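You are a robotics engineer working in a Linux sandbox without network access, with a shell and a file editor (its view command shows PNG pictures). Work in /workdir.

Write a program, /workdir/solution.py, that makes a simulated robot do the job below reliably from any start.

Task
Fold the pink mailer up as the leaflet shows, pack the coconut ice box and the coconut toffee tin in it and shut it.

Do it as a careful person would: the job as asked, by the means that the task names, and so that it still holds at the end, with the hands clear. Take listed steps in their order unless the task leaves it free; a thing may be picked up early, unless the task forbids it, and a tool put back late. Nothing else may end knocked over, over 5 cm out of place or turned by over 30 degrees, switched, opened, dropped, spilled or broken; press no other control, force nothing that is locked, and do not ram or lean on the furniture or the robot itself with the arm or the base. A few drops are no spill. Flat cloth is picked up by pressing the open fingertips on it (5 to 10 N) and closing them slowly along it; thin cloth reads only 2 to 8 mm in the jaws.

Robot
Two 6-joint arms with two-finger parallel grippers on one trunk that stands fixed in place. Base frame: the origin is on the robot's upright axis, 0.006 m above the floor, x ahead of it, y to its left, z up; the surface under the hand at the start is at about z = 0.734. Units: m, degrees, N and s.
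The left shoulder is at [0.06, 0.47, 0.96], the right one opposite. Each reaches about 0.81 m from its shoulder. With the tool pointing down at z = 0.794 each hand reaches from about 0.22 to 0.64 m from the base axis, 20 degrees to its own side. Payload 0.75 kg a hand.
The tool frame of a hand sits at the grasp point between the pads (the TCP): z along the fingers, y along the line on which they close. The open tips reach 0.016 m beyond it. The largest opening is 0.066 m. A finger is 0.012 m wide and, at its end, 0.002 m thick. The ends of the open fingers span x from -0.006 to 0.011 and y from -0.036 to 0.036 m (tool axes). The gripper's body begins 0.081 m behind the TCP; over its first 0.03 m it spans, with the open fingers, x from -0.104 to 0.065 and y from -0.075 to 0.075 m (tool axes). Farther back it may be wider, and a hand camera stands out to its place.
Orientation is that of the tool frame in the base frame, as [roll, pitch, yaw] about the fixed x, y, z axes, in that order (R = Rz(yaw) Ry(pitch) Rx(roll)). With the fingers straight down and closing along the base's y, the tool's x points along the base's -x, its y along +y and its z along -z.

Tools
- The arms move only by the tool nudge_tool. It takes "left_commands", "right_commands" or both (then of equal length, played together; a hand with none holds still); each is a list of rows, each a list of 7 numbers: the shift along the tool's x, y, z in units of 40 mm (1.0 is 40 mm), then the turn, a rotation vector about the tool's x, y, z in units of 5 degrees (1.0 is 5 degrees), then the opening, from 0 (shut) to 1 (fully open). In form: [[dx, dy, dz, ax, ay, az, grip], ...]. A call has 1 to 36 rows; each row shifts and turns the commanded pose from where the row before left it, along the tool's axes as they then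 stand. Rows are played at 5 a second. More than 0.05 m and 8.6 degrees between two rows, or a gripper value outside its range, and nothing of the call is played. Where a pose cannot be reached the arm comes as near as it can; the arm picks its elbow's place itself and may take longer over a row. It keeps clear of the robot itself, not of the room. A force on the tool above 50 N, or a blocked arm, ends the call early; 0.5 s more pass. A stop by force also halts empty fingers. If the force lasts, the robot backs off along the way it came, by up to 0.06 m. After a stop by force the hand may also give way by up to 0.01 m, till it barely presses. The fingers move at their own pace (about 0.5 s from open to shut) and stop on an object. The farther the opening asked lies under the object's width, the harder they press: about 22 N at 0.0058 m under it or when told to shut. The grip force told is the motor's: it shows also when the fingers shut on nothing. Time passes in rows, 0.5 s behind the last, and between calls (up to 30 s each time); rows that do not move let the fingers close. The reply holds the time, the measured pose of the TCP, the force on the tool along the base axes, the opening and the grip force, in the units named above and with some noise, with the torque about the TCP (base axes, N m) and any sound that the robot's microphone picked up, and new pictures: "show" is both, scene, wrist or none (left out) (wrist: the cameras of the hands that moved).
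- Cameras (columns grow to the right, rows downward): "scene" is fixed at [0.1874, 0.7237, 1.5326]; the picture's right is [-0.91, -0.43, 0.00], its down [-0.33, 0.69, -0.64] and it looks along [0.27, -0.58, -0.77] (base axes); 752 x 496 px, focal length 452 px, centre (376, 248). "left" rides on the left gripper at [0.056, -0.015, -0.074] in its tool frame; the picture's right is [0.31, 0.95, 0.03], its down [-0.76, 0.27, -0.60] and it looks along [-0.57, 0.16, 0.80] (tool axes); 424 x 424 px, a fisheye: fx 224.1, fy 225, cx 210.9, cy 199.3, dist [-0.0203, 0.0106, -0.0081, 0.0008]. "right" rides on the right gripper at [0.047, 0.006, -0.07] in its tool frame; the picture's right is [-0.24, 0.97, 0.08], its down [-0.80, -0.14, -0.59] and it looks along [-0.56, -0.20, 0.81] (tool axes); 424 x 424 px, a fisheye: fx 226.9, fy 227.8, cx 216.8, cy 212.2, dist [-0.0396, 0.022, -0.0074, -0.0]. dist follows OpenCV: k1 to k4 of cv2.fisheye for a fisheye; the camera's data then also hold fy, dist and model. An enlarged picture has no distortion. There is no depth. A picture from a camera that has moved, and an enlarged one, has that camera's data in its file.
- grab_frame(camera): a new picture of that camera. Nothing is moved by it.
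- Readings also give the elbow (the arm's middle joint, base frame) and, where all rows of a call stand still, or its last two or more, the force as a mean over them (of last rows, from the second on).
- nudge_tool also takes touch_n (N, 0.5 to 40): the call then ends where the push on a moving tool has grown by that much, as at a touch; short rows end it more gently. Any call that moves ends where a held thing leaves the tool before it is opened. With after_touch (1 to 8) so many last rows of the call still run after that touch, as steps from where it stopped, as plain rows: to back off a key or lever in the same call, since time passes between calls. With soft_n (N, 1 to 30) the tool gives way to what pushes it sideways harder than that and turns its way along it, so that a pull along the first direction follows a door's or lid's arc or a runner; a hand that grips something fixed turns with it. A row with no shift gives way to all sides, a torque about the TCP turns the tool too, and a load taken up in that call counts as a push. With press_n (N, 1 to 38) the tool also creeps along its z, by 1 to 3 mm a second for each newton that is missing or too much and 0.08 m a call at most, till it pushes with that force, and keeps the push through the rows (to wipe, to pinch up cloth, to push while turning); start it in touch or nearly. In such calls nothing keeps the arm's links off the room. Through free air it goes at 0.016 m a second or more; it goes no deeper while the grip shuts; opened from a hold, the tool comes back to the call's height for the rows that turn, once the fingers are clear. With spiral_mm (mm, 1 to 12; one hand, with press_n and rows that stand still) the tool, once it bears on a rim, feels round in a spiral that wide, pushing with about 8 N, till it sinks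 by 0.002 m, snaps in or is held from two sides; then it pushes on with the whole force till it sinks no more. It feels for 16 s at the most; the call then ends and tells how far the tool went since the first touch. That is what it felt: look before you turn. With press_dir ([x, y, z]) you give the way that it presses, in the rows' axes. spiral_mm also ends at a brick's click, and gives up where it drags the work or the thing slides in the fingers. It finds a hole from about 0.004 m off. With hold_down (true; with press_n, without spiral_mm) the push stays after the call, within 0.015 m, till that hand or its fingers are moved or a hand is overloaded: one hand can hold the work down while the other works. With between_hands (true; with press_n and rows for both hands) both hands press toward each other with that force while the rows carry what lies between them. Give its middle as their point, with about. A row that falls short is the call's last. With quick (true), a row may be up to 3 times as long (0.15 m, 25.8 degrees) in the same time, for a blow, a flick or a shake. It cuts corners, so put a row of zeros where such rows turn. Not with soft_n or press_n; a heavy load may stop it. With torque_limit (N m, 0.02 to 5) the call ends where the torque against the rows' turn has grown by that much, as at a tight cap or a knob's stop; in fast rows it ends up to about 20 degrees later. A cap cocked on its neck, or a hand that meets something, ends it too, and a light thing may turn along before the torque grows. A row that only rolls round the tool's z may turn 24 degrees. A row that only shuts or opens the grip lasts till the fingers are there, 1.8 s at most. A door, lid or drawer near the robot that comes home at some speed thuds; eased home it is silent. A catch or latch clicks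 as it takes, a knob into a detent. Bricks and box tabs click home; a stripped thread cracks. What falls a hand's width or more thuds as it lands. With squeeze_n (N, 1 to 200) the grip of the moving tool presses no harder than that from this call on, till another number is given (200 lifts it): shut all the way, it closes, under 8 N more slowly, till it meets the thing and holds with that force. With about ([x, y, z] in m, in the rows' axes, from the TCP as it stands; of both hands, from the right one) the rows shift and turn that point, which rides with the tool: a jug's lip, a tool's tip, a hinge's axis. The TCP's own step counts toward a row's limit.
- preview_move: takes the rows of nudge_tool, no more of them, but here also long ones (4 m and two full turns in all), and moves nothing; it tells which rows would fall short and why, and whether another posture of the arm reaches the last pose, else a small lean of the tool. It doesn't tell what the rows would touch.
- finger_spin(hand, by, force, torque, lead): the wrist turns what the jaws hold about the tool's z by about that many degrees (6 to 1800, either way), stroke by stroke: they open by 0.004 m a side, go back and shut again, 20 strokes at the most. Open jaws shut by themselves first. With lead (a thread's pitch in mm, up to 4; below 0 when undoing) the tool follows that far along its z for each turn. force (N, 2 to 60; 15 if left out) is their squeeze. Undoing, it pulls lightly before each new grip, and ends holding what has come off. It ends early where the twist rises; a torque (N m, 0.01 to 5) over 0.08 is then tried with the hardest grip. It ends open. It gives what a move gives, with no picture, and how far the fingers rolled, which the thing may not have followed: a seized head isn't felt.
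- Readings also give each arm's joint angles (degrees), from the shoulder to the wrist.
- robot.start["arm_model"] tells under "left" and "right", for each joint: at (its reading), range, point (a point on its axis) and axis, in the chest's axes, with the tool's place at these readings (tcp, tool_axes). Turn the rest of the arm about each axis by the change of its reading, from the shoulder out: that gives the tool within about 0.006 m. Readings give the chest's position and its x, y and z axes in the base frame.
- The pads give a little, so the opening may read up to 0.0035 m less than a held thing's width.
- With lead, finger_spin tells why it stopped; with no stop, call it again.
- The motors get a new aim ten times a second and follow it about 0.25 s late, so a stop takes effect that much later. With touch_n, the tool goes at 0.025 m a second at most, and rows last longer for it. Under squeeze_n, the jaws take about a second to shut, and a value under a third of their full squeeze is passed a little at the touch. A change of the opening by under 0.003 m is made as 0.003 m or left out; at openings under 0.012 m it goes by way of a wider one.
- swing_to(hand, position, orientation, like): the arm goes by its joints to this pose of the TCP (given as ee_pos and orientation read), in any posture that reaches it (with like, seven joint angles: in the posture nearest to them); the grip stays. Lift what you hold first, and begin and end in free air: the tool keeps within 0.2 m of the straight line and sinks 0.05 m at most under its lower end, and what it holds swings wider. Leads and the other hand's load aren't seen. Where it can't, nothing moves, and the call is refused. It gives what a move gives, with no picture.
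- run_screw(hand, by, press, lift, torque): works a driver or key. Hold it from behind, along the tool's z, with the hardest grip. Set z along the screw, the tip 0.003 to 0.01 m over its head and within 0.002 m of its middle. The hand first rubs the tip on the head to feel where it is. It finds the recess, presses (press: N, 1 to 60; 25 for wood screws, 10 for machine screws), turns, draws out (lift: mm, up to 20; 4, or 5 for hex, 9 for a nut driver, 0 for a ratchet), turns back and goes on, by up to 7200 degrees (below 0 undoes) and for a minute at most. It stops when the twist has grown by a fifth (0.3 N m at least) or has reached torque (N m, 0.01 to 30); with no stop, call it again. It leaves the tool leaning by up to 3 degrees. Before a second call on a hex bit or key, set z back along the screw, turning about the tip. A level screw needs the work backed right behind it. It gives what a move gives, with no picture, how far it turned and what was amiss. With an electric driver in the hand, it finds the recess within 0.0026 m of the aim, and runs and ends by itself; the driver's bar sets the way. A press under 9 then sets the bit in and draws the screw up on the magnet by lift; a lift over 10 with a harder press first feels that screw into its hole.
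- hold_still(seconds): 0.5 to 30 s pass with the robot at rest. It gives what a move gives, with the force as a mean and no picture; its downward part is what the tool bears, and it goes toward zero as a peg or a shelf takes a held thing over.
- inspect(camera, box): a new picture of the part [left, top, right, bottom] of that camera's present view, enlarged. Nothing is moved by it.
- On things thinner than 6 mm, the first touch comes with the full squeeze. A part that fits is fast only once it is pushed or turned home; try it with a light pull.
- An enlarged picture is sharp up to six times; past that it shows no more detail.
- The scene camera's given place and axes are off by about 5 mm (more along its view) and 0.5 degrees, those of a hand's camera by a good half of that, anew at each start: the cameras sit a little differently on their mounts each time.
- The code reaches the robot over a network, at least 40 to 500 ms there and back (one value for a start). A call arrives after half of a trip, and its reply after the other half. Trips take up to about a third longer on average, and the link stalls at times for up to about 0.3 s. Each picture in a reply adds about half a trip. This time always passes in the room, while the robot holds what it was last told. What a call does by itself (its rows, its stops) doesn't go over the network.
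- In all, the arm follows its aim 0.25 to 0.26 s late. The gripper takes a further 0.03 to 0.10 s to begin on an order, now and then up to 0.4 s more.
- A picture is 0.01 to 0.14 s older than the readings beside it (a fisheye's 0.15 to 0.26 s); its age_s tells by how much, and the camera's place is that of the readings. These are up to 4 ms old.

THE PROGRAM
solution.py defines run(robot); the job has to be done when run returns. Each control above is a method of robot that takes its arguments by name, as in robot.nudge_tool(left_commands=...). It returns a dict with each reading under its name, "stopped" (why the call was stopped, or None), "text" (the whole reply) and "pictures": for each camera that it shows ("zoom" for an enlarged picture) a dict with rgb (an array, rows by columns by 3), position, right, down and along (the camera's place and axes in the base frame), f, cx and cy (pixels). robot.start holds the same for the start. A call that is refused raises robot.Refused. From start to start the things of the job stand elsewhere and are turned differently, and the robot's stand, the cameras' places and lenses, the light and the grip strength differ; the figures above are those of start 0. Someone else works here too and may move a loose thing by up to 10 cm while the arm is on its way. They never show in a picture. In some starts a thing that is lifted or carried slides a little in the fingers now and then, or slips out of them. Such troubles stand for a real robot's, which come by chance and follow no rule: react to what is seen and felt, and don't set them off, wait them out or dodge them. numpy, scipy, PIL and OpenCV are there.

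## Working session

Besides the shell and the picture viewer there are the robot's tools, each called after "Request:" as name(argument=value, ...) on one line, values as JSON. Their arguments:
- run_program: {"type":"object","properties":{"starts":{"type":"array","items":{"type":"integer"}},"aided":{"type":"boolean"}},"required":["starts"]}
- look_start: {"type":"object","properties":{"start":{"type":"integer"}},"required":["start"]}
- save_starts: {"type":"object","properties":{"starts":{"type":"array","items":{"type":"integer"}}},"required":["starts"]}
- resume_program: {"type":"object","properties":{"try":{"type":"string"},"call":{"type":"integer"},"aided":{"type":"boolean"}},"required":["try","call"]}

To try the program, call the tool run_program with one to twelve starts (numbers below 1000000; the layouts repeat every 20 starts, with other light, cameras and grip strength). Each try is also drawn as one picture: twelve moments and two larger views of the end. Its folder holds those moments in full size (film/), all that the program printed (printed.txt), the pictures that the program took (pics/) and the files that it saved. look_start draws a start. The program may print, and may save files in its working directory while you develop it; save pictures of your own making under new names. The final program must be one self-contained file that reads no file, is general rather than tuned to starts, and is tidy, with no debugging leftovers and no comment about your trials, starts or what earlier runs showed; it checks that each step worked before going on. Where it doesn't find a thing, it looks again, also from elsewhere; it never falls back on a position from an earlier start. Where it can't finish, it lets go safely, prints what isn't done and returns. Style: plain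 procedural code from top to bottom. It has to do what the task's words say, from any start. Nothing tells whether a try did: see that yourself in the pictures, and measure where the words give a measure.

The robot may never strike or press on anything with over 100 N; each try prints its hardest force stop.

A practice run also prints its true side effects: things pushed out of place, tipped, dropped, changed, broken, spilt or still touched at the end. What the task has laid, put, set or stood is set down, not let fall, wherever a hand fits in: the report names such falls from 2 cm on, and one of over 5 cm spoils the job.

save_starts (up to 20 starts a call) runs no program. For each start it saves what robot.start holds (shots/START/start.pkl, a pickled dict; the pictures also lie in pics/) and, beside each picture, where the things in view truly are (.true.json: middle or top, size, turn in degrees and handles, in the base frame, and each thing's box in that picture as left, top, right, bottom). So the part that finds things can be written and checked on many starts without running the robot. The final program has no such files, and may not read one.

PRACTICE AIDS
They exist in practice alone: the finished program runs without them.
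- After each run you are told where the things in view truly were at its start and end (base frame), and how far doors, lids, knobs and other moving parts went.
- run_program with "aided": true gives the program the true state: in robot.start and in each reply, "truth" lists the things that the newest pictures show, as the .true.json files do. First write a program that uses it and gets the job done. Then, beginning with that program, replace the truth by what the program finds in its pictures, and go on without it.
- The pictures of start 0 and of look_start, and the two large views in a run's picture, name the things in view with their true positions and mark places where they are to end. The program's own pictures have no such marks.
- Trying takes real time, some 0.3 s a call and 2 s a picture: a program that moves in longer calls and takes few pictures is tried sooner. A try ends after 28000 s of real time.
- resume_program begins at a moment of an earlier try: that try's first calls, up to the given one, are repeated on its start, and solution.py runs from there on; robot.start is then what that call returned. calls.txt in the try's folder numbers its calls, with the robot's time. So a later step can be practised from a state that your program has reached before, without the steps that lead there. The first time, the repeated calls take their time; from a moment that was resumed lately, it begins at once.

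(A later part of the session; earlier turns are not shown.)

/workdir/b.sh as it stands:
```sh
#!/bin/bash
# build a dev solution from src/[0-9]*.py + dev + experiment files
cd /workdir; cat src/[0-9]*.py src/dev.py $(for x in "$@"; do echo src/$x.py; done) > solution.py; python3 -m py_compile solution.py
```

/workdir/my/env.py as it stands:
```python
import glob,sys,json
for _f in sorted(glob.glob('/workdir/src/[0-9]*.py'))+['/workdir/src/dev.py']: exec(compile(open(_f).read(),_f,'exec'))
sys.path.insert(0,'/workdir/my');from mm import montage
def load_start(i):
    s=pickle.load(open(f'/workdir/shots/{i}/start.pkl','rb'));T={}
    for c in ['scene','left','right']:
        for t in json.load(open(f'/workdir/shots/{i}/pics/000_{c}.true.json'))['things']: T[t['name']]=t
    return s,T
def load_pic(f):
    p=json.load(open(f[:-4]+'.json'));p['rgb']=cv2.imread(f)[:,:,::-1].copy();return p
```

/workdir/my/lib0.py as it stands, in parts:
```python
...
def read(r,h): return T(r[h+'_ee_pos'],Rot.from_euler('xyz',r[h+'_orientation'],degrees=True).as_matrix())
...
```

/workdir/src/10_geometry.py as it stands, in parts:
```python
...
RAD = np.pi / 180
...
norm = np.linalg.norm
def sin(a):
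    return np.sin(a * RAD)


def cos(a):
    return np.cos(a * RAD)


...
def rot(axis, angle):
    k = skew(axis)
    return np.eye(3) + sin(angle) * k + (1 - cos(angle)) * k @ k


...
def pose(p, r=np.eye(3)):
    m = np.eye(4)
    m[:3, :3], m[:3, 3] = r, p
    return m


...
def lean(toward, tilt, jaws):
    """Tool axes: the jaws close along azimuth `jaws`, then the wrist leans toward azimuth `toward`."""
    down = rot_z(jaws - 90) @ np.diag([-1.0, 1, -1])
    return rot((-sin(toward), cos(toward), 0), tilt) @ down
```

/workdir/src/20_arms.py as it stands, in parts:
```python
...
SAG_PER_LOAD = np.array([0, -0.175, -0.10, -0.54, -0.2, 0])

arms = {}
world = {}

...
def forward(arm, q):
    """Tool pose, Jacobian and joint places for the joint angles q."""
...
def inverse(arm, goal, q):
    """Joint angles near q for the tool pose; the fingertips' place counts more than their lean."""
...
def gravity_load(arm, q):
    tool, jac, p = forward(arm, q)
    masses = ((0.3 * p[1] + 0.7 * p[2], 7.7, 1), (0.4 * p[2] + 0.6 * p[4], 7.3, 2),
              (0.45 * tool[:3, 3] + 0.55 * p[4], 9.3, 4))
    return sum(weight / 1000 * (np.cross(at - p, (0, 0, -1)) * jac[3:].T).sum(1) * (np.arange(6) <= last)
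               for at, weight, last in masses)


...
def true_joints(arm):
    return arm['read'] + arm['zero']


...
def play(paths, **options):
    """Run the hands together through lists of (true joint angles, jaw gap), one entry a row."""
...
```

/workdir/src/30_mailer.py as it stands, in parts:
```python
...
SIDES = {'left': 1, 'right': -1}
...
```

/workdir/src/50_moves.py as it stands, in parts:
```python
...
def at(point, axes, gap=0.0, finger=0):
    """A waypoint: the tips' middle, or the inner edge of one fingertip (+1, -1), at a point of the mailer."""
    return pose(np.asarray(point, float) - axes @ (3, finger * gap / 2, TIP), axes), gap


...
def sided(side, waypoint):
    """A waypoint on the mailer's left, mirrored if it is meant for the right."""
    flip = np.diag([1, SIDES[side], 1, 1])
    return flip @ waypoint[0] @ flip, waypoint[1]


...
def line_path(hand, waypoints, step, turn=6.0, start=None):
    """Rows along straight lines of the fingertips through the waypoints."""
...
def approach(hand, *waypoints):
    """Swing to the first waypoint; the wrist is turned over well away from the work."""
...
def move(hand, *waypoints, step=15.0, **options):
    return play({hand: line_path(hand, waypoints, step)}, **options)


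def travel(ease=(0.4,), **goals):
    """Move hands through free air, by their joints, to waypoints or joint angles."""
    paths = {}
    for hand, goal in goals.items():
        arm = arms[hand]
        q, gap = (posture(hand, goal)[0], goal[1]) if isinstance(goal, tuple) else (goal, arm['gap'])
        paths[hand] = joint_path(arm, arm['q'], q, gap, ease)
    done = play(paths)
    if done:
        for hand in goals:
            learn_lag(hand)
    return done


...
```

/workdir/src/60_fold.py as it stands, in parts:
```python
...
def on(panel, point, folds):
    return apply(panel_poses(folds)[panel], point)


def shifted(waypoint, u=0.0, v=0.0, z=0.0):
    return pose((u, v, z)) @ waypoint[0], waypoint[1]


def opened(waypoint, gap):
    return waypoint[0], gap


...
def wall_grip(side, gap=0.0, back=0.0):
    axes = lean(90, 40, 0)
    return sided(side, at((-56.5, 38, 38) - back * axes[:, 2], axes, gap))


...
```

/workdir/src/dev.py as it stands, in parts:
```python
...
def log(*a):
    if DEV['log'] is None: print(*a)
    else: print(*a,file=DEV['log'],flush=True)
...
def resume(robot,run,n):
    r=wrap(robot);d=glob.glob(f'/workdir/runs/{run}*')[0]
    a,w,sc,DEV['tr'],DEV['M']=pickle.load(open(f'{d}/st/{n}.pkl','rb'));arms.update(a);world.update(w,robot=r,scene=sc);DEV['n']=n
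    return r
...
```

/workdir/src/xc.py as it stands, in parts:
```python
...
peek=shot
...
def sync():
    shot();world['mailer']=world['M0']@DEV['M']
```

```bash
cd /workdir && cat > src/x3.py <<'E'
def tilted(side, waypoint, angle):
    """A waypoint taken along as this side of the mailer is tipped up."""
    s = SIDES[side]
    return pose((0, -214 * s, 0), rot((s, 0, 0), angle)) @ pose((0, 214 * s, 0)) @ waypoint[0], waypoint[1]

def side_axes(outward, forward):
    return rot((0, -1, 0), forward) @ lean(90, outward, 90)

def side_edge(side, angle, clear=0):
    edge = on('left inner', (0, 214.3, 0), {'left outer': angle})
    return sided(side, at(edge + (0, 2 + clear, -20), side_axes(24, 0)))

def side_push(side, roll, outward, forward):
    top = min(roll / 2 + 10, 90, roll)
    point = on('left inner', (0, 153.3 + 40, 0), {'left outer': 90, 'left top': top, 'left inner': roll - top})
    return sided(side, at(point, side_axes(outward, forward), (85.5 - point[1]) / cos(outward), -1))

def run(robot):
    robot=resume(robot,'018',132);sync()
    side,other='left','right'
    hold=wall_grip(other)
    rise=[side_edge(side,a) for a in (22,35,50,65,80,90)]
    roll=[side_push(side,*k) for k in ((30,22,6),(60,19,12),(90,16,18),(115,13,20),(140,8,20),(160,4,20),(170,2,20),(180,0,20))]
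    approach(side,shifted(rise[0],v=50,z=40),*rise,*roll)
    move(other,tilted(side,hold,7),step=5);peek((0,130,30),250)
    move(side,side_edge(side,22,8),step=15)
    play({other:line_path(other,[hold],3),side:line_path(side,[rise[0]],1)});peek((0,130,30),250)
    move(side,*rise[1:3],step=8);peek((0,130,30),250)
    move(side,*rise[3:],step=8);peek((0,90,50),200)
    move(side,*roll[:3],step=6);peek((0,70,40),200)
    move(side,*roll[3:6],step=4);peek((0,70,40),200)
    move(side,*roll[6:],step=2);peek((0,70,40),200)
    move(side,shifted(roll[-1],z=-6),step=2);peek((0,70,40),200)
    o=opened(roll[-1],25)
    move(side,shifted(o,z=-6),shifted(o,u=-20,z=70),shifted(o,v=120,z=100));peek((0,70,40),200)
E
./b.sh xc x3
```

```text
(no output)
```

Request:
resume_program(try="018_start18", call=132, aided=true)

```text
start 18: the program ran to its end; ended at 365 s after 23 calls; force stops 0; side effects: gift front is still touched; picture: runs/020_start18/film.png
truly, at the start (base frame, m): pink mailer middle [0.323, 0.063, 0.733], turned -85.0 degrees; coconut ice box middle [0.456, -0.249, 0.745], turned -77.0 degrees; pink mailer inside top [0.327, 0.063, 0.734], turned -85.0 degrees; coconut toffee tin middle [0.392, -0.268, 0.745], turned -129.0 degrees; black sweets tray middle [0.434, -0.258, 0.737], turned -94.0 degrees; pink mailer back wall middle [0.411, 0.071, 0.733], turned to -0.0 degrees (shut 90.0, open 0.0); pink mailer left outer wall middle [0.312, 0.177, 0.733], turned to -0.0 degrees (shut 90.0, open 0.0); pink mailer left back ear middle [0.399, 0.175, 0.733], turned to 0.0 degrees (shut 90.0, open 0.0); pink mailer front wall middle [0.236, 0.054, 0.733], turned to 0.0 degrees (shut 90.0, open 0.0); pink mailer left wall top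 middle [0.309, 0.212, 0.733], turned to 0.0 degrees (shut 90.0, open 0.0); pink mailer left front ear middle [0.227, 0.159, 0.733], turned to -0.0 degrees (shut 90.0, open 0.0); pink mailer left inner wall middle [0.306, 0.246, 0.733], turned to 0.0 degrees (shut 90.0, open 0.0); pink mailer right inner wall middle [0.34, -0.121, 0.733], turned to 0.0 degrees (shut 90.0, open 0.0); pink mailer right outer wall middle [0.334, -0.052, 0.733], turned to -0.0 degrees (shut 90.0, open 0.0); pink mailer right back ear middle [0.419, -0.034, 0.733], turned to 0.0 degrees (shut 90.0, open 0.0); pink mailer lid middle [0.497, 0.079, 0.733], turned to -0.0 degrees (shut 90.0, open 0.0)
truly, at the end (base frame, m): pink mailer middle [0.388, 0.072, 0.734], turned -86.0 degrees; coconut ice box middle [0.456, -0.249, 0.745], turned -77.0 degrees; pink mailer inside top [0.392, 0.072, 0.735], turned -86.0 degrees; coconut toffee tin middle [0.392, -0.268, 0.745], turned -129.0 degrees; pink mailer front wall middle [0.331, 0.068, 0.765], turned to 89.7 degrees (shut 90.0, open 0.0); pink mailer right front ear middle [0.329, -0.036, 0.763], turned to -24.0 degrees (shut 90.0, open 0.0); pink mailer right outer wall middle [0.396, -0.043, 0.733], turned to 0.6 degrees (shut 90.0, open 0.0); pink mailer left wall top middle [0.379, 0.194, 0.787], turned to 50.5 degrees (shut 90.0, open 0.0); pink mailer left inner wall middle [0.381, 0.168, 0.809], turned to 41.2 degrees (shut 90.0, open 0.0); pink mailer left lid wing middle [0.453, 0.171, 0.852], turned to 1.4 degrees (shut 90.0, open 0.0); pink mailer right wall top middle [0.399, -0.077, 0.733], turned to 1.2 degrees (shut 90.0, open 0.0); pink mailer back wall middle [0.448, 0.076, 0.765], turned to 82.4 degrees (shut 90.0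, open 0.0); pink mailer left front ear middle [0.35, 0.149, 0.765], turned to 89.5 degrees (shut 90.0, open 0.0); pink mailer right back ear middle [0.463, -0.027, 0.762], turned to -16.8 degrees (shut 90.0, open 0.0); pink mailer left outer wall middle [0.38, 0.175, 0.759], turned to 50.8 degrees (shut 90.0, open 0.0); pink mailer right inner wall middle [0.401, -0.111, 0.734], turned to 1.0 degrees (shut 90.0, open 0.0)
truly, parts that move: pink mailer back wall turns from 90 (shut) to 0 (open) degrees: -0 at the start, -0 to 92.6 on the way, 82.4 at the end; pink mailer left outer wall turns from 90 (shut) to 0 (open) degrees: -0 at the start, -0 to 90.6 on the way, 50.8 at the end; pink mailer left back ear turns from 90 (shut) to 0 (open) degrees: 0 at the start, -2.5 to 158.1 on the way, 91.5 at the end; pink mailer front wall turns from 90 (shut) to 0 (open) degrees: 0 at the start, 0 to 152.5 on the way, 89.7 at the end; pink mailer left wall top turns from 90 (shut) to 0 (open) degrees: 0 at the start, -0.2 to 89.7 on the way, 50.5 at the end; pink mailer left front ear turns from 90 (shut) to 0 (open) degrees: -0 at the start, -45.5 to 164.8 on the way, 89.5 at the end; pink mailer left inner wall turns from 90 (shut) to 0 (open) degrees: 0 at the start, -0.1 to 75.7 on the way, 41.2 at the end; pink mailer right inner wall turns from 90 (shut) to 0 (open) degrees: 0 at the start, 0 to 1 on the way, 1 at the end
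```

```bash
cd /workdir && W=200 ./L; ./M 3 450
```

```text
/workdir/runs/020_start18
      T 133 ([0.392, 0.068, 0.733], 3.0, 0) front=90 back=84 LFE=97 LBE=93 LW=1 RFE=-24 RBE=-17 RO=1 RT=1
137 340s  r [-56.5 -43.9  59.2] err [ 0.3  0.2 -0.9] F [ 4  5 -4] w1.7 [  49   39   98   81   31 -112] 
      T 138 ([0.391, 0.069, 0.754], 3.0, 10) front=84 back=83 LFE=97 RFE=-24 RBE=-17 RO=3 RT=1 RI=1
139 342s  l [  0.  215.3  29.2] err [ 0.2  1.3 -1.4] F [-3  1  3] w0.0 [ 19  24 124  44  32 -16] 
140 344s  r [-56.5 -38.   38. ] err [-0.9 -1.7 -1.4] F [-3 -6  2] w1.7 [ 51  41  93  65  28 -96] 
140 344s  l [ -0.  207.3  29.2] err [-0.   1.5 -1.4] F [-4  3  2] w0.0 [ 20  24 123  44  32 -15] 
      T 141 ([0.39, 0.069, 0.733], 3.0, 0) front=90 back=83 LFE=97 LBE=93 LO=13 LT=8 LI=7 LW=1 RFE=-24 RBE=-17 RO=1 RT=1
142 347s  l [  0.  170.7  80.9] err [ 0.8  1.7 -1.2] F [ 0  2 -4] w0.0 [ 26  18 119  34  37   3] 
      T 143 ([0.39, 0.069, 0.733], 3.0, 0) front=90 back=83 LFE=97 LBE=93 LO=35 LT=14 LI=13 LW=1 RFE=-24 RBE=-17 RO=1 RT=1
144 351s  l [  0.   86.8 112.5] err [-0.9  1.6 -1.6] F [-4  4  2] w0.0 [ 36  20 107  27  41  21] 
      T 145 ([0.39, 0.069, 0.733], 3.0, 0) front=90 back=83 lid=-0 LFE=97 LBE=93 LO=85 LT=7 LI=6 LW=1 RFE=-24 RO=1 RT=1
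146 354s  l [ 2.1 61.6 63.6] err [1.4 0.9 1.8] F [1 0 5] w49.6 [ 48  25 110 -11  21  58] 
      T 147 ([0.39, 0.069, 0.733], 3.0, 0) front=90 back=83 lid=-0 LFE=97 LBE=93 LO=91 LT=73 LI=13 LW=1 RFE=-24 RO=1 RT=1
148 357s  l [ 0.3 73.5 26.8] err [3.4 1.  2.4] F [-1  5  4] w23.2 [ 52  31 106 -31  30  80] 
      T 149 ([0.39, 0.069, 0.733], 3.0, 0) front=90 back=84 lid=-0 LFE=95 LBE=92 LO=90 LT=89 LI=70 LW=1 RFE=-24 RO=1 RT=1
150 359s  l [-0.  80.3 24.7] err [ 2.3 -3.6  4.5] F [1 2 4] w19.6 [ 53  32 104 -32  34  83] 
      T 151 ([0.39, 0.069, 0.733], 4.0, 0) front=90 back=84 lid=-0 LFE=93 LBE=91 LO=90 LT=90 LI=73 LW=1 RFE=-24 RO=1 RT=1
152 360s  l [-0.  80.3 18.7] err [ 2.3 -3.9 10.4] F [-10  10  18] w19.3 [ 53  32 104 -32  34  83] 
      T 153 ([0.39, 0.069, 0.733], 4.0, 0) front=90 back=84 lid=-0 LFE=93 LBE=92 LO=90 LT=87 LI=76 LW=1 RFE=-24 RO=1 RT=1
154 365s  l [  0.  200.2 124.7] err [ 0.2 -0.3 -0.8] F [ 3 -4 -2] w24.9 [ 41   7 123 -25  37  63] 
      T 155 ([0.388, 0.072, 0.734], 4.0, 1) front=90 back=82 LFE=90 LO=51 LT=50 LI=41 LW=1 RFE=-24 RBE=-17 RO=1 RT=1 RI=1
```

View /workdir/my/a.png

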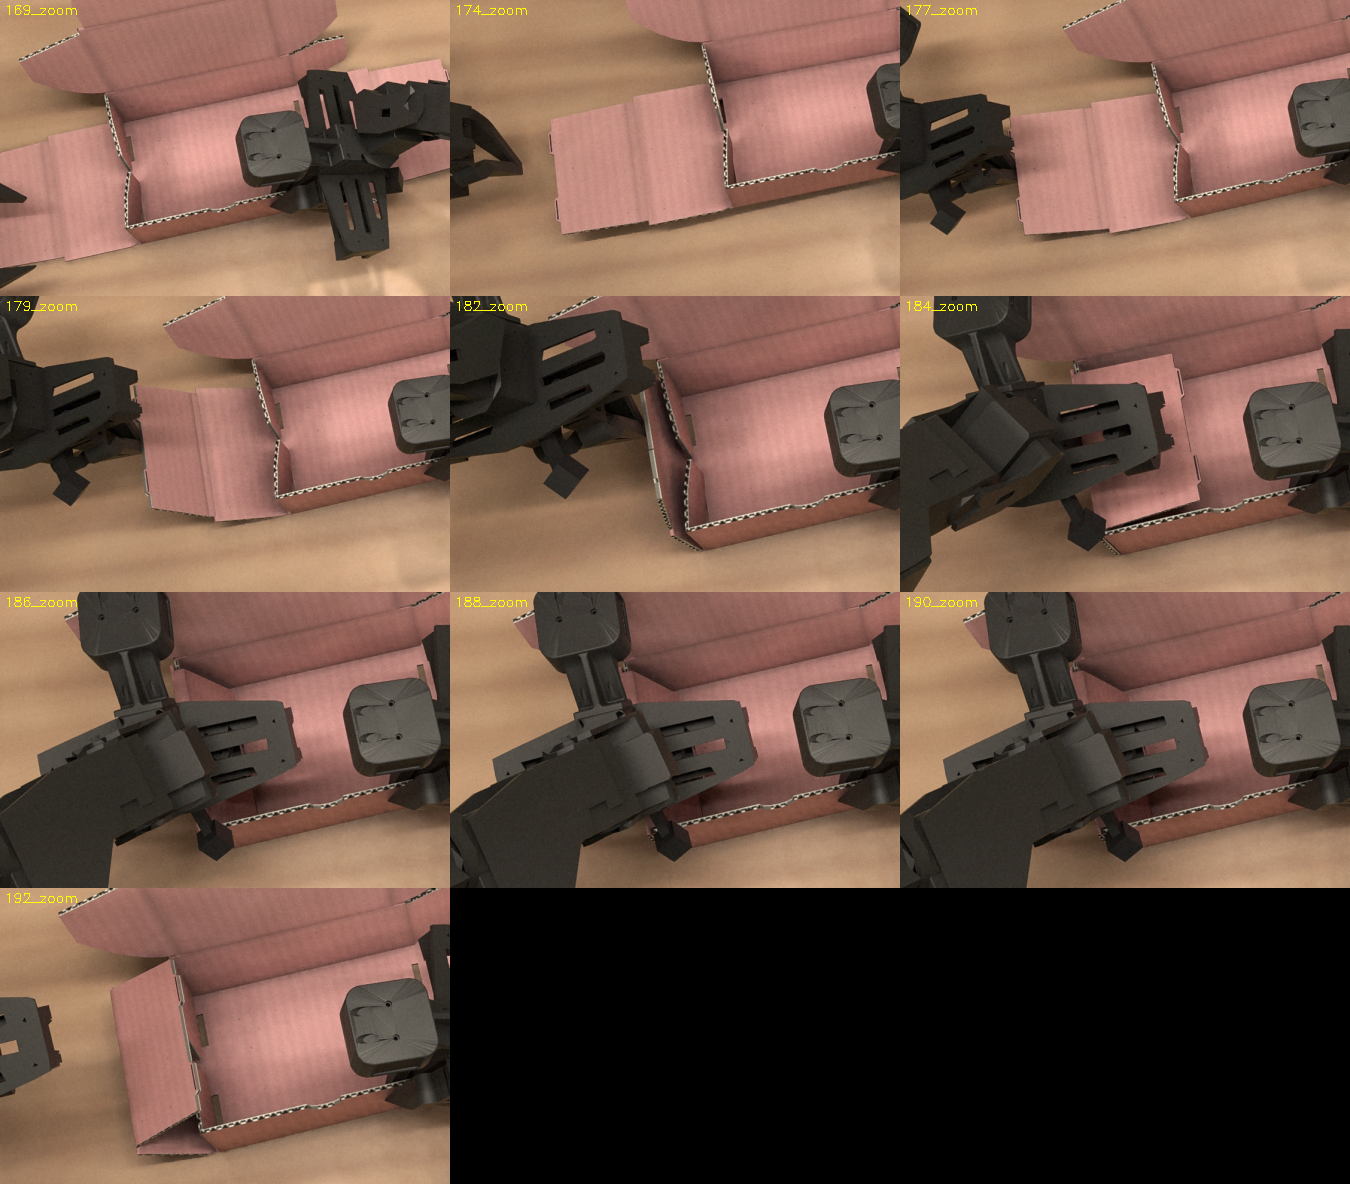

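```bash
cd /workdir && python3 - <<'E'
s=open('src/x3.py').read()
s=s[:s.index('def side_push')]+'''def side_push(side, roll, radius, outward, forward):
    top = min(0.8 * roll, 90)
    point = on('left inner', (0, 153.3 + radius, 0), {'left outer': 90, 'left top': top, 'left inner': roll - top})
    return sided(side, at(point, side_axes(outward, forward), (85.5 - point[1]) / cos(outward), -1))

def run(robot):
    robot=resume(robot,'020',145)
    side,other='left','right'
    roll=[side_push(side,*k) for k in ((30,44,22,6),(60,46,19,12),(90,48,16,18),(115,50,13,20),(140,52,8,20),(160,55,3,20),(180,55,1,20))]
    move(side,*roll[:3],step=6)
    move(side,*roll[3:6],step=4);peek((0,70,40),200)
    move(side,roll[6],opened(roll[6],0),step=2);peek((0,70,40),200)
    for k in range(3):
        if arms[side]['width']<11.5: break
        move(side,opened(roll[6],22),opened(roll[6],22),opened(roll[6],0));peek((0,70,40),200)
    o=opened(roll[-1],25)
    move(side,o,shifted(o,u=-25,z=80),shifted(o,v=120,z=110));peek((0,70,40),200)
'''
open('src/x3.py','w').write(s)
E
./b.sh xc x3; head -3 runs/020_start18/calls.txt; tail -3 runs/020_start18/calls.txt | cut -c1-150
```

```text
1 1.7 s swing_to
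2 3.0 s swing_to
3 3.2 s grab_frame
153 360.7 s inspect
154 364.7 s nudge_tool
155 364.9 s inspect
```

Request:
resume_program(try="020_start18", call=145, aided=true)

```text
start 18: the program ran to its end; ended at 372 s after 13 calls; force stops 0; side effects: gift front is still touched; picture: runs/021_start18/film.png
truly, at the start (base frame, m): pink mailer middle [0.323, 0.063, 0.733], turned -85.0 degrees; coconut ice box middle [0.456, -0.249, 0.745], turned -77.0 degrees; pink mailer inside top [0.327, 0.063, 0.734], turned -85.0 degrees; coconut toffee tin middle [0.392, -0.268, 0.745], turned -129.0 degrees; black sweets tray middle [0.434, -0.258, 0.737], turned -94.0 degrees; pink mailer back wall middle [0.411, 0.071, 0.733], turned to -0.0 degrees (shut 90.0, open 0.0); pink mailer left outer wall middle [0.312, 0.177, 0.733], turned to -0.0 degrees (shut 90.0, open 0.0); pink mailer left back ear middle [0.399, 0.175, 0.733], turned to 0.0 degrees (shut 90.0, open 0.0); pink mailer front wall middle [0.236, 0.054, 0.733], turned to 0.0 degrees (shut 90.0, open 0.0); pink mailer left wall top middle [0.309, 0.212, 0.733], turned to 0.0 degrees (shut 90.0, open 0.0); pink mailer left front ear middle [0.227, 0.159, 0.733], turned to -0.0 degrees (shut 90.0, open 0.0); pink mailer left inner wall middle [0.306, 0.246, 0.733], turned to 0.0 degrees (shut 90.0, open 0.0); pink mailer right inner wall middle [0.34, -0.121, 0.733], turned to 0.0 degrees (shut 90.0, open 0.0); pink mailer right outer wall middle [0.334, -0.052, 0.733], turned to -0.0 degrees (shut 90.0, open 0.0); pink mailer right back ear middle [0.419, -0.034, 0.733], turned to 0.0 degrees (shut 90.0, open 0.0); pink mailer lid middle [0.497, 0.079, 0.733], turned to -0.0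 degrees (shut 90.0, open 0.0)
truly, at the end (base frame, m): pink mailer middle [0.39, 0.069, 0.733], turned -86.0 degrees; coconut ice box middle [0.456, -0.249, 0.745], turned -77.0 degrees; pink mailer inside top [0.394, 0.069, 0.734], turned -86.0 degrees; coconut toffee tin middle [0.392, -0.268, 0.745], turned -129.0 degrees; pink mailer front wall middle [0.333, 0.066, 0.764], turned to 89.9 degrees (shut 90.0, open 0.0); pink mailer right front ear middle [0.33, -0.038, 0.763], turned to -24.0 degrees (shut 90.0, open 0.0); pink mailer right outer wall middle [0.397, -0.046, 0.733], turned to 0.5 degrees (shut 90.0, open 0.0); pink mailer left wall top middle [0.382, 0.191, 0.786], turned to 51.3 degrees (shut 90.0, open 0.0); pink mailer left lid wing middle [0.455, 0.169, 0.85], turned to 1.4 degrees (shut 90.0, open 0.0); pink mailer left inner wall middle [0.384, 0.162, 0.802], turned to 51.4 degrees (shut 90.0, open 0.0); pink mailer right wall top middle [0.399, -0.08, 0.733], turned to 1.2 degrees (shut 90.0, open 0.0); pink mailer back wall middle [0.45, 0.073, 0.764], turned to 82.7 degrees (shut 90.0, open 0.0); pink mailer left front ear middle [0.353, 0.147, 0.763], turned to 89.4 degrees (shut 90.0, open 0.0); pink mailer right back ear middle [0.464, -0.03, 0.762], turned to -16.8 degrees (shut 90.0, open 0.0); pink mailer left outer wall middle [0.383, 0.172, 0.758], turned to 51.5 degrees (shut 90.0, open 0.0); pink mailer lid middle [0.462, 0.074, 0.85], turned to -0.5 degrees (shut 90.0, open 0.0)
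truly, parts that move: pink mailer back wall turns from 90 (shut) to 0 (open) degrees: -0 at the start, -0 to 84.2 on the way, 82.7 at the end; pink mailer left outer wall turns from 90 (shut) to 0 (open) degrees: -0 at the start, -0 to 90.6 on the way, 51.5 at the end; pink mailer left back ear turns from 90 (shut) to 0 (open) degrees: 0 at the start, 0 to 92.8 on the way, 90.6 at the end; pink mailer front wall turns from 90 (shut) to 0 (open) degrees: 0 at the start, 0 to 90.3 on the way, 89.9 at the end; pink mailer left wall top turns from 90 (shut) to 0 (open) degrees: 0 at the start, 0 to 90.9 on the way, 51.3 at the end; pink mailer left front ear turns from 90 (shut) to 0 (open) degrees: -0 at the start, -0 to 97.5 on the way, 89.4 at the end; pink mailer left inner wall turns from 90 (shut) to 0 (open) degrees: 0 at the start, -0.1 to 92.6 on the way, 51.4 at the end; pink mailer right inner wall turns from 90 (shut) to 0 (open) degrees: 0 at the start, 0 to 1 on the way, 1 at the end
```

```bash
cd /workdir && W=200 ./L; ./M 3 450
```

```text
/workdir/runs/021_start18
146 354s  l [ 2.5 57.2 60.6] err [1.  0.6 0.8] F [0 1 3] w60.2 [ 48  26 109 -11  21  58] 
147 359s  l [ 1.8 72.3 15. ] err [0. 0. 0.] F [0 0 1] w28.8 [ 53  34 105 -33  30  83] ['stopped in row 15 (left hand): the held thing left the tool; the commanded pose is now the measured one']
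      T 148 ([0.39, 0.069, 0.733], 3.0, 0) front=90 back=84 lid=-0 LFE=92 LBE=89 LO=89 LT=91 LI=68 LW=1 RFE=-24 RO=1 RT=1
149 361s  l [ 0.  80.3  9.6] err [ 1.6 -5.8  5.3] F [ 2 -3  1] w22.7 [ 53  34 105 -33  31  84] 
      T 150 ([0.39, 0.069, 0.733], 3.0, 0) front=90 back=84 lid=-0 LFE=90 LBE=89 LO=89 LT=90 LI=75 LW=1 RFE=-24 RO=1 RT=1
151 362s  l [ 0.  80.3  9.6] err [ 1.6 -5.5  5.6] F [ 2 -2  0] w22.1 [ 53  34 105 -34  31  84] 
      T 152 ([0.39, 0.069, 0.733], 3.0, 0) front=90 back=84 lid=-0 LFE=90 LBE=89 LO=89 LT=87 LI=78 LW=1 RFE=-24 RO=1 RT=1
153 364s  l [ 0.  80.3  9.6] err [-0.1 -4.4  5.3] F [ 0 -2  7] w20.2 [ 53  34 105 -33  32  83] 
      T 154 ([0.39, 0.069, 0.733], 4.0, 0) front=90 back=84 lid=-0 LFE=90 LBE=90 LO=90 LT=79 LI=88 LW=1 RFE=-24 RO=1 RT=1
155 366s  l [ 0.  80.3  9.6] err [ 0.3 -3.9  5.3] F [-2  3  4] w18.5 [ 53  34 105 -34  32  84] 
      T 156 ([0.39, 0.069, 0.733], 4.0, 0) front=90 back=84 lid=-0 LFE=91 LBE=91 LO=90 LT=76 LI=93 LW=1 RFE=-24 RO=1 RT=1
157 371s  l [  0.  200.2 119.6] err [ 2.1 -3.1  7.4] F [ 2 -5 -1] w24.6 [ 40   6 124 -24  35  62] 
      T 158 ([0.39, 0.069, 0.733], 4.0, 0) front=90 back=83 lid=-0 LFE=89 LO=52 LT=51 LI=51 LW=1 RFE=-24 RBE=-17 RO=0 RT=1
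```

```bash
cd /workdir && python3 - <<'E'
s=open('src/x3.py').read()
s=s[:s.index('def side_push')]+'''def side_push(side, roll, radius, outward, forward):
    top = min(0.8 * roll, 90)
    point = on('left inner', (0, 153.3 + radius, 0), {'left outer': 90, 'left top': top, 'left inner': roll - top})
    gap = max((86.5 - point[1]) / cos(outward), (86.5 - point[1]) * cos(outward) - (65 - point[2]) * sin(outward))
    return sided(side, at(point, side_axes(outward, forward), gap, -1))

def run(robot):
    robot=resume(robot,'020',145)
    side,other='left','right'
    roll=[side_push(side,*k) for k in ((30,44,22,6),(60,46,19,12),(90,48,16,18),(115,50,10,20),(140,52,0,20),(157,55,-11,20),(180,55,-11,20))]
    move(side,*roll[:3],step=6)
    log(robot.preview_move(left_commands=[[0,0,0,0,0,0,1]])['text'][:600])
    log(robot.preview_move(left_commands=[[0,-20,0,0,0,0,1]])['text'][:600])
    move(side,*roll[3:6],step=4);peek((0,70,40),200)
    move(side,roll[6],opened(roll[6],0),step=3);peek((0,70,40),200)
    for k in range(3):
        if 'click' in world['reply']['text']: break
        move(side,opened(roll[6],28),opened(roll[6],28),opened(roll[6],0));peek((0,70,40),200)
    o=opened(roll[-1],35)
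    move(side,o,shifted(o,u=-25,z=80),shifted(o,v=120,z=110));peek((0,70,40),200)
'''
open('src/x3.py','w').write(s)
E
./b.sh xc x3
```

```text
(no output)
```

Request:
resume_program(try="020_start18", call=145, aided=true)

```text
start 18: the program ran to its end; ended at 374 s after 15 calls; force stops 0; side effects: gift front is still touched; picture: runs/022_start18/film.png
truly, at the start (base frame, m): pink mailer middle [0.323, 0.063, 0.733], turned -85.0 degrees; coconut ice box middle [0.456, -0.249, 0.745], turned -77.0 degrees; pink mailer inside top [0.327, 0.063, 0.734], turned -85.0 degrees; coconut toffee tin middle [0.392, -0.268, 0.745], turned -129.0 degrees; black sweets tray middle [0.434, -0.258, 0.737], turned -94.0 degrees; pink mailer back wall middle [0.411, 0.071, 0.733], turned to -0.0 degrees (shut 90.0, open 0.0); pink mailer left outer wall middle [0.312, 0.177, 0.733], turned to -0.0 degrees (shut 90.0, open 0.0); pink mailer left back ear middle [0.399, 0.175, 0.733], turned to 0.0 degrees (shut 90.0, open 0.0); pink mailer front wall middle [0.236, 0.054, 0.733], turned to 0.0 degrees (shut 90.0, open 0.0); pink mailer left wall top middle [0.309, 0.212, 0.733], turned to 0.0 degrees (shut 90.0, open 0.0); pink mailer left front ear middle [0.227, 0.159, 0.733], turned to -0.0 degrees (shut 90.0, open 0.0); pink mailer left inner wall middle [0.306, 0.246, 0.733], turned to 0.0 degrees (shut 90.0, open 0.0); pink mailer right inner wall middle [0.34, -0.121, 0.733], turned to 0.0 degrees (shut 90.0, open 0.0); pink mailer right outer wall middle [0.334, -0.052, 0.733], turned to -0.0 degrees (shut 90.0, open 0.0); pink mailer right back ear middle [0.419, -0.034, 0.733], turned to 0.0 degrees (shut 90.0, open 0.0);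 pink mailer lid middle [0.497, 0.079, 0.733], turned to -0.0 degrees (shut 90.0, open 0.0)
truly, at the end (base frame, m): pink mailer middle [0.389, 0.071, 0.733], turned -86.0 degrees; coconut ice box middle [0.456, -0.249, 0.745], turned -77.0 degrees; pink mailer inside top [0.393, 0.071, 0.735], turned -86.0 degrees; coconut toffee tin middle [0.392, -0.268, 0.745], turned -129.0 degrees; pink mailer front wall middle [0.333, 0.067, 0.764], turned to 89.7 degrees (shut 90.0, open 0.0); pink mailer right front ear middle [0.33, -0.036, 0.763], turned to -24.0 degrees (shut 90.0, open 0.0); pink mailer right outer wall middle [0.398, -0.044, 0.733], turned to 0.6 degrees (shut 90.0, open 0.0); pink mailer left wall top middle [0.38, 0.192, 0.786], turned to 49.6 degrees (shut 90.0, open 0.0); pink mailer left lid wing middle [0.451, 0.171, 0.851], turned to 1.4 degrees (shut 90.0, open 0.0); pink mailer right wall top middle [0.4, -0.078, 0.733], turned to 1.2 degrees (shut 90.0, open 0.0); pink mailer back wall middle [0.449, 0.075, 0.765], turned to 84.1 degrees (shut 90.0, open 0.0); pink mailer left inner wall middle [0.383, 0.162, 0.798], turned to 63.6 degrees (shut 90.0, open 0.0); pink mailer left front ear middle [0.352, 0.149, 0.764], turned to 89.4 degrees (shut 90.0, open 0.0); pink mailer right back ear middle [0.463, -0.028, 0.762], turned to -16.8 degrees (shut 90.0, open 0.0); pink mailer left outer wall middle [0.382, 0.174, 0.758], turned to 51.8 degrees (shut 90.0, open 0.0); pink mailer lid middle [0.458, 0.076, 0.85], turned to -0.5 degrees (shut 90.0, open 0.0)
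truly, parts that move: pink mailer back wall turns from 90 (shut) to 0 (open) degrees: -0 at the start, -0 to 84.3 on the way, 84.1 at the end; pink mailer left outer wall turns from 90 (shut) to 0 (open) degrees: -0 at the start, -0 to 90.6 on the way, 51.8 at the end; pink mailer left back ear turns from 90 (shut) to 0 (open) degrees: 0 at the start, 0 to 92.8 on the way, 90 at the end; pink mailer front wall turns from 90 (shut) to 0 (open) degrees: 0 at the start, 0 to 90 on the way, 89.7 at the end; pink mailer left wall top turns from 90 (shut) to 0 (open) degrees: 0 at the start, 0 to 90.9 on the way, 49.6 at the end; pink mailer left front ear turns from 90 (shut) to 0 (open) degrees: -0 at the start, -0 to 96.9 on the way, 89.4 at the end; pink mailer left inner wall turns from 90 (shut) to 0 (open) degrees: 0 at the start, 0 to 111.2 on the way, 63.6 at the end; pink mailer right inner wall turns from 90 (shut) to 0 (open) degrees: 0 at the start, 0 to 0 on the way, 0 at the end
```

```bash
cd /workdir && W=400 ./L; ./M 3 450
```

```text
/workdir/runs/022_start18
146 354s  l [ 2.6 57.7 60.4] err [ 0.8 -0.   1.1] F [0 0 3] w59.6 [ 48  26 109 -10  21  58] 
every row is in reach
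left hand would fall short: row 1 (row 1: the arm would meet the other arm; short by 0.669 m and 0.0 degrees; no clear posture reaches the last pose from here)
149 358s  l [-1.4 74.2 18.4] err [ 0.1 -0.7  2.3] F [-2  2  3] w42.6 [ 57  39  94 -33  50  84] 
      T 150 ([0.39, 0.069, 0.733], 3.0, 0) front=90 back=84 lid=-0 LFE=93 LBE=89 LO=89 LT=91 LI=63 LW=1 RFE=-24 RO=1 RT=1
151 361s  l [-0.7 85.7 11.7] err [ 0.7 -6.5 10.3] F [ 0 -2  5] w17.9 [ 56  37  96 -34  48  85] 
      T 152 ([0.391, 0.069, 0.733], 3.0, 0) front=90 back=84 lid=-0 LFE=93 LBE=92 LO=91 LT=71 LI=100 LW=1 RFE=-24 RO=1 RT=1
153 364s  l [-0.7 85.7 11.7] err [ 2.4 -2.7 10.2] F [-2  5  5] w11.2 [ 56  37  96 -34  48  85] 
      T 154 ([0.392, 0.069, 0.733], 3.0, 0) front=90 back=84 lid=-0 LFE=90 LBE=90 LO=90 LT=69 LI=111 LW=1 RFE=-24 RO=1 RT=1
155 366s  l [-0.7 85.7 11.7] err [ 3.  -2.5 10.5] F [-1  3  4] w10.9 [ 56  37  96 -34  48  85] 
157 369s  l [-0.7 85.7 11.7] err [ 3.3 -2.4 10.5] F [-4  8  2] w11.2 [ 56  37  96 -34  48  85] 
      T 158 ([0.392, 0.069, 0.733], 4.0, 0) front=90 back=84 lid=-0 LFE=90 LBE=90 LO=90 LT=69 LI=111 LW=1 RFE=-24 RO=1 RT=1
159 374s  l [ -0.7 205.7 121.7] err [-0.5 -1.6  1.1] F [ 4 -4 -1] w35.3 [ 45  11 117 -32  49  72] 
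      T 160 ([0.389, 0.071, 0.733], 4.0, 0) front=90 back=84 lid=-0 LFE=89 LO=52 LT=50 LI=64 LW=1 RFE=-24 RBE=-17 RO=1 RT=1
```

```bash
cd /workdir
python3 - <<'E'
exec(open('my/env.py').read())
np.set_printoptions(precision=3)
D=[]
for f in glob.glob('runs/01[89]_start[15]*/st/*.pkl')+glob.glob('runs/02[02]*/st/*.pkl'):
    a,w,*_=pickle.load(open(f,'rb'))
    for h in a:
        arm=a[h]
        if 'aim' not in arm: continue
        q=arm['read'];qa,m=inverse(arm,arm['aim'],q)
        if abs(q[4])<20 or norm(m)>.5: continue
        J=forward(arm,q)[1].copy();J[:3]/=RAD*1000
        tau=-J.T@np.r_[w['reply'][h+'_contact_force'],w['reply'][h+'_wrist_torque']]
        D.append((qa-q,tau,gravity_load(arm,q)))
D=np.array(D);print(D.shape)
for j in range(6):
    A=np.c_[D[:,1,j],D[:,2,j]];r=least_squares(lambda x:A@x-D[:,0,j],[0,0],loss='cauchy',f_scale=.1);print(j,r.x,np.median(abs(r.fun)).round(3),D[:,0,j].std().round(2),D[:,1,j].std().round(2))
E
```

```text
(450, 3, 6)
0 [0.293 0.   ] 0.192 0.3 0.64
1 [ 0.223 -0.045] 0.48 0.96 1.42
2 [ 0.351 -0.112] 0.194 0.5 1.28
3 [0.504 0.055] 0.23 0.36 0.27
4 [ 0.162 -0.331] 0.202 0.31 0.9
5 [2.259 0.   ] 0.386 0.55 0.09
```

```bash
cd /workdir && python3 - <<'E'
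exec(open('my/env.py').read())
np.set_printoptions(precision=2)
D=[];seen=set()
for f in sorted(glob.glob('runs/0[012]*/st/*.pkl')):
    try: a,w,*_=pickle.load(open(f,'rb'))
    except Exception: continue
    for h in a:
        arm=a[h]
        if 'aim' not in arm or 'reply' not in w or norm(arm['aim'][:3,3])<10: continue
        F=np.array(w['reply'][h+'_contact_force'])
        if norm(F)<13: continue
        q=arm['read'];qa,m=inverse(arm,arm['aim'],q)
        if tuple(q.round()) in seen or abs(q[4])<15 or norm(m)>.5: continue
        seen.add(tuple(q.round()))
        J=forward(arm,q)[1].copy();J[:3]/=RAD*1000
        tau=-J.T@np.r_[F,w['reply'][h+'_wrist_torque']]
        D.append((qa-q-SAG_PER_LOAD*gravity_load(arm,q),tau))
D=np.array(D);print(D.shape)
for j in range(6):
    A=np.c_[D[:,1,j],np.sign(D[:,0,j])];print(j,np.linalg.lstsq(A,D[:,0,j],rcond=None)[0],D[:,1,j].std().round(2), np.corrcoef(D[:,0,j],D[:,1,j])[0,1].round(2))
E
```

```text
(32, 2, 6)
0 [0.34 0.21] 1.25 0.87
1 [0.21 1.17] 1.95 0.77
2 [0.21 0.15] 1.87 0.89
3 [0.22 0.37] 0.59 0.56
4 [0.13 0.38] 1.84 0.7
5 [2.75 0.3 ] 0.12 0.75
```

```bash
cd /workdir && python3 - <<'E'
s=open('src/20_arms.py').read()
if 'GIVE' not in s:
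    s=s.replace("\narms = {}","GIVE = np.array([0.35, 0.21, 0.22, 0.3, 0.2, 2.7])           # degrees per N m\n\narms = {}",1)
    open('src/20_arms.py','w').write(s)
s=open('src/50_moves.py').read()
if 'def pressing' not in s:
    s=s.replace("def travel(",'''def pressing(hand, force, gap, rows=4):
    """Rows that build up a force (N, the mailer's axes) on what the fingers touch."""
    arm = arms[hand]
    q = true_joints(arm)
    torque = forward(arm, q)[1][:3].T @ world['mailer'][:3, :3] @ force / RAD / 1000
    return [(q + GIVE * torque * k / rows, gap) for k in range(1, rows + 1)]


def travel(''')
    open('src/50_moves.py','w').write(s)
s=open('src/x3.py').read()
s=s[:s.index('def run')]+'''def run(robot):
    robot=resume(robot,'022',154)
    side,other='left','right'
    end=side_push(side,180,45,-8,20)
    for f,g in ((15,0),(30,0),(30,9),(30,14),(30,0)):
        play({side:pressing(side,(0,0,-f),g)[2:]});peek((0,70,40),200)
        if 'click' in world['reply']['text']: break
    o=opened(end,35)
    move(side,o,shifted(o,u=-25,z=80),shifted(o,v=120,z=110));peek((0,70,40),200)
'''
open('src/x3.py','w').write(s)
E
grep -n "GIVE\|^arms" src/20_arms.py; ./b.sh xc x3
```

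```text
10:GIVE = np.array([0.35, 0.21, 0.22, 0.3, 0.2, 2.7])           # degrees per N m
12:arms = {}
```

Request:
resume_program(try="022_start18", call=154, aided=true)

```text
start 18: the program ran to its end; ended at 377 s after 12 calls; force stops 0; side effects: gift front is still touched; picture: runs/023_start18/film.png
truly, at the start (base frame, m): pink mailer middle [0.323, 0.063, 0.733], turned -85.0 degrees; coconut ice box middle [0.456, -0.249, 0.745], turned -77.0 degrees; pink mailer inside top [0.327, 0.063, 0.734], turned -85.0 degrees; coconut toffee tin middle [0.392, -0.268, 0.745], turned -129.0 degrees; black sweets tray middle [0.434, -0.258, 0.737], turned -94.0 degrees; pink mailer back wall middle [0.411, 0.071, 0.733], turned to -0.0 degrees (shut 90.0, open 0.0); pink mailer left outer wall middle [0.312, 0.177, 0.733], turned to -0.0 degrees (shut 90.0, open 0.0); pink mailer left back ear middle [0.399, 0.175, 0.733], turned to 0.0 degrees (shut 90.0, open 0.0); pink mailer front wall middle [0.236, 0.054, 0.733], turned to 0.0 degrees (shut 90.0, open 0.0); pink mailer left wall top middle [0.309, 0.212, 0.733], turned to 0.0 degrees (shut 90.0, open 0.0); pink mailer left front ear middle [0.227, 0.159, 0.733], turned to -0.0 degrees (shut 90.0, open 0.0); pink mailer left inner wall middle [0.306, 0.246, 0.733], turned to 0.0 degrees (shut 90.0, open 0.0); pink mailer right inner wall middle [0.34, -0.121, 0.733], turned to 0.0 degrees (shut 90.0, open 0.0); pink mailer right outer wall middle [0.334, -0.052, 0.733], turned to -0.0 degrees (shut 90.0, open 0.0); pink mailer right back ear middle [0.419, -0.034, 0.733], turned to 0.0 degrees (shut 90.0, open 0.0); pink mailer lid middle [0.497, 0.079, 0.733], turned to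 -0.0 degrees (shut 90.0, open 0.0)
truly, at the end (base frame, m): pink mailer middle [0.389, 0.071, 0.733], turned -86.0 degrees; coconut ice box middle [0.456, -0.249, 0.745], turned -77.0 degrees; pink mailer inside top [0.393, 0.072, 0.734], turned -86.0 degrees; coconut toffee tin middle [0.392, -0.268, 0.745], turned -129.0 degrees; pink mailer front wall middle [0.332, 0.067, 0.764], turned to 89.8 degrees (shut 90.0, open 0.0); pink mailer right front ear middle [0.33, -0.036, 0.763], turned to -24.0 degrees (shut 90.0, open 0.0); pink mailer right outer wall middle [0.397, -0.043, 0.733], turned to 0.5 degrees (shut 90.0, open 0.0); pink mailer left lid wing middle [0.45, 0.171, 0.85], turned to 1.4 degrees (shut 90.0, open 0.0); pink mailer right wall top middle [0.4, -0.078, 0.733], turned to 1.2 degrees (shut 90.0, open 0.0); pink mailer back wall middle [0.448, 0.076, 0.764], turned to 84.2 degrees (shut 90.0, open 0.0); pink mailer left front ear middle [0.351, 0.149, 0.763], turned to 89.5 degrees (shut 90.0, open 0.0); pink mailer right back ear middle [0.463, -0.027, 0.762], turned to -16.8 degrees (shut 90.0, open 0.0); pink mailer left inner wall middle [0.383, 0.148, 0.767], turned to 105.6 degrees (shut 90.0, open 0.0); pink mailer left wall top middle [0.383, 0.151, 0.797], turned to 73.5 degrees (shut 90.0, open 0.0); pink mailer left outer wall middle [0.382, 0.155, 0.765], turned to 89.8 degrees (shut 90.0, open 0.0); pink mailer right lid wing middle [0.464, -0.018, 0.85], turned to 0.1 degrees (shut 90.0, open 0.0)
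truly, parts that move: pink mailer back wall turns from 90 (shut) to 0 (open) degrees: -0 at the start, -0 to 84.3 on the way, 84.2 at the end; pink mailer left outer wall turns from 90 (shut) to 0 (open) degrees: -0 at the start, -0 to 90.6 on the way, 89.8 at the end; pink mailer left back ear turns from 90 (shut) to 0 (open) degrees: 0 at the start, 0 to 92.8 on the way, 90 at the end; pink mailer front wall turns from 90 (shut) to 0 (open) degrees: 0 at the start, 0 to 90 on the way, 89.8 at the end; pink mailer left wall top turns from 90 (shut) to 0 (open) degrees: 0 at the start, 0 to 90.9 on the way, 73.5 at the end; pink mailer left front ear turns from 90 (shut) to 0 (open) degrees: -0 at the start, -0 to 96.9 on the way, 89.5 at the end; pink mailer left inner wall turns from 90 (shut) to 0 (open) degrees: 0 at the start, 0 to 111 on the way, 105.6 at the end; pink mailer right inner wall turns from 90 (shut) to 0 (open) degrees: 0 at the start, 0 to 0 on the way, 0 at the end
```

```bash
cd /workdir && W=300 ./L; ./M 3 450
```

```text
/workdir/runs/023_start18
155 365s  l [-4.7 91.6  7.7] err [ 5.4 -9.  13.3] F [-4  1 14] w10.9 [ 56  37  96 -34  48  84] 
      T 156 ([0.392, 0.069, 0.733], 3.0, 0) front=90 back=84 lid=-0 LFE=90 LBE=90 LO=90 LT=69 LI=111 LW=1 RFE=-24 RO=1 RT=1
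157 366s  l [-12.2 100.4  -6.9] err [ 12.9 -18.   27.6] F [ 2 -3 32] w10.9 [ 56  37  97 -34  47  84] 
      T 158 ([0.392, 0.069, 0.733], 3.0, 0) front=90 back=84 lid=-0 LFE=90 LBE=90 LO=90 LT=70 LI=110 LW=1 RFE=-24 RO=1 RT=1
159 368s  l [-12.3 100.1  -7.2] err [ 11.4 -17.4  23.8] F [ 8 -7 18] w11.5 [ 56  38  97 -34  47  85] 
      T 160 ([0.391, 0.069, 0.733], 4.0, 0) front=90 back=84 lid=-0 LFE=90 LBE=90 LO=90 LT=72 LI=108 LW=1 RFE=-24 RO=1 RT=1
161 370s  l [-13.8 100.7 -11. ] err [  3.7 -14.5  16.3] F [ 5 -7 12] w14.6 [ 57  39  98 -35  46  86] 
      T 162 ([0.389, 0.071, 0.733], 4.0, 0) front=90 back=84 LFE=90 LBE=90 LO=90 LT=74 LI=106 LW=1 RFE=-24 RBE=-17 RO=1 RT=1
163 372s  l [-22.6 104.2 -20.9] err [ 12.5 -18.7  26. ] F [ 4 -2 29] w12.0 [ 57  39  98 -35  46  86] 
      T 164 ([0.389, 0.071, 0.733], 4.0, 0) front=90 back=84 LFE=90 LBE=90 LO=90 LT=73 LI=107 LW=1 RFE=-24 RBE=-17 RO=0 RT=1
165 376s  l [ -0.4 203.8 130.9] err [ 0.1 -3.1 -2.2] F [ 2 -4 -2] w34.7 [ 44  10 118 -30  48  69] 
      T 166 ([0.389, 0.071, 0.733], 4.0, 0) front=90 back=84 LFE=90 LO=90 LT=74 LI=106 LW=1 RFE=-24 RBE=-17 RO=0 RT=1
```

```bash
cd /workdir && python3 - <<'E'
s=open('src/x3.py').read()
s=s[:s.index('def run')]+'''def run(robot):
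    robot=resume(robot,'023',166);sync()
    side,other='left','right'
    top=at((0,78.5,68),rot((0,-1,0),8)@lean(90,0,10))
    approach(side,shifted(top,u=-20,v=40,z=40),top)
    move(side,shifted(top,z=10),step=15);move(side,shifted(top,z=-1),step=3);peek((0,70,40),120)
    for f in (5,10,15,20,28,36):
        play({side:pressing(side,(0,0,-f),0)[2:]});peek((0,70,40),120)
        if 'click' in world['reply']['text']: break
    move(side,shifted(top,z=20),shifted(top,v=120,z=50));peek((0,70,40),120)
'''
open('src/x3.py','w').write(s)
E
./b.sh xc x3
```

```text
(no output)
```

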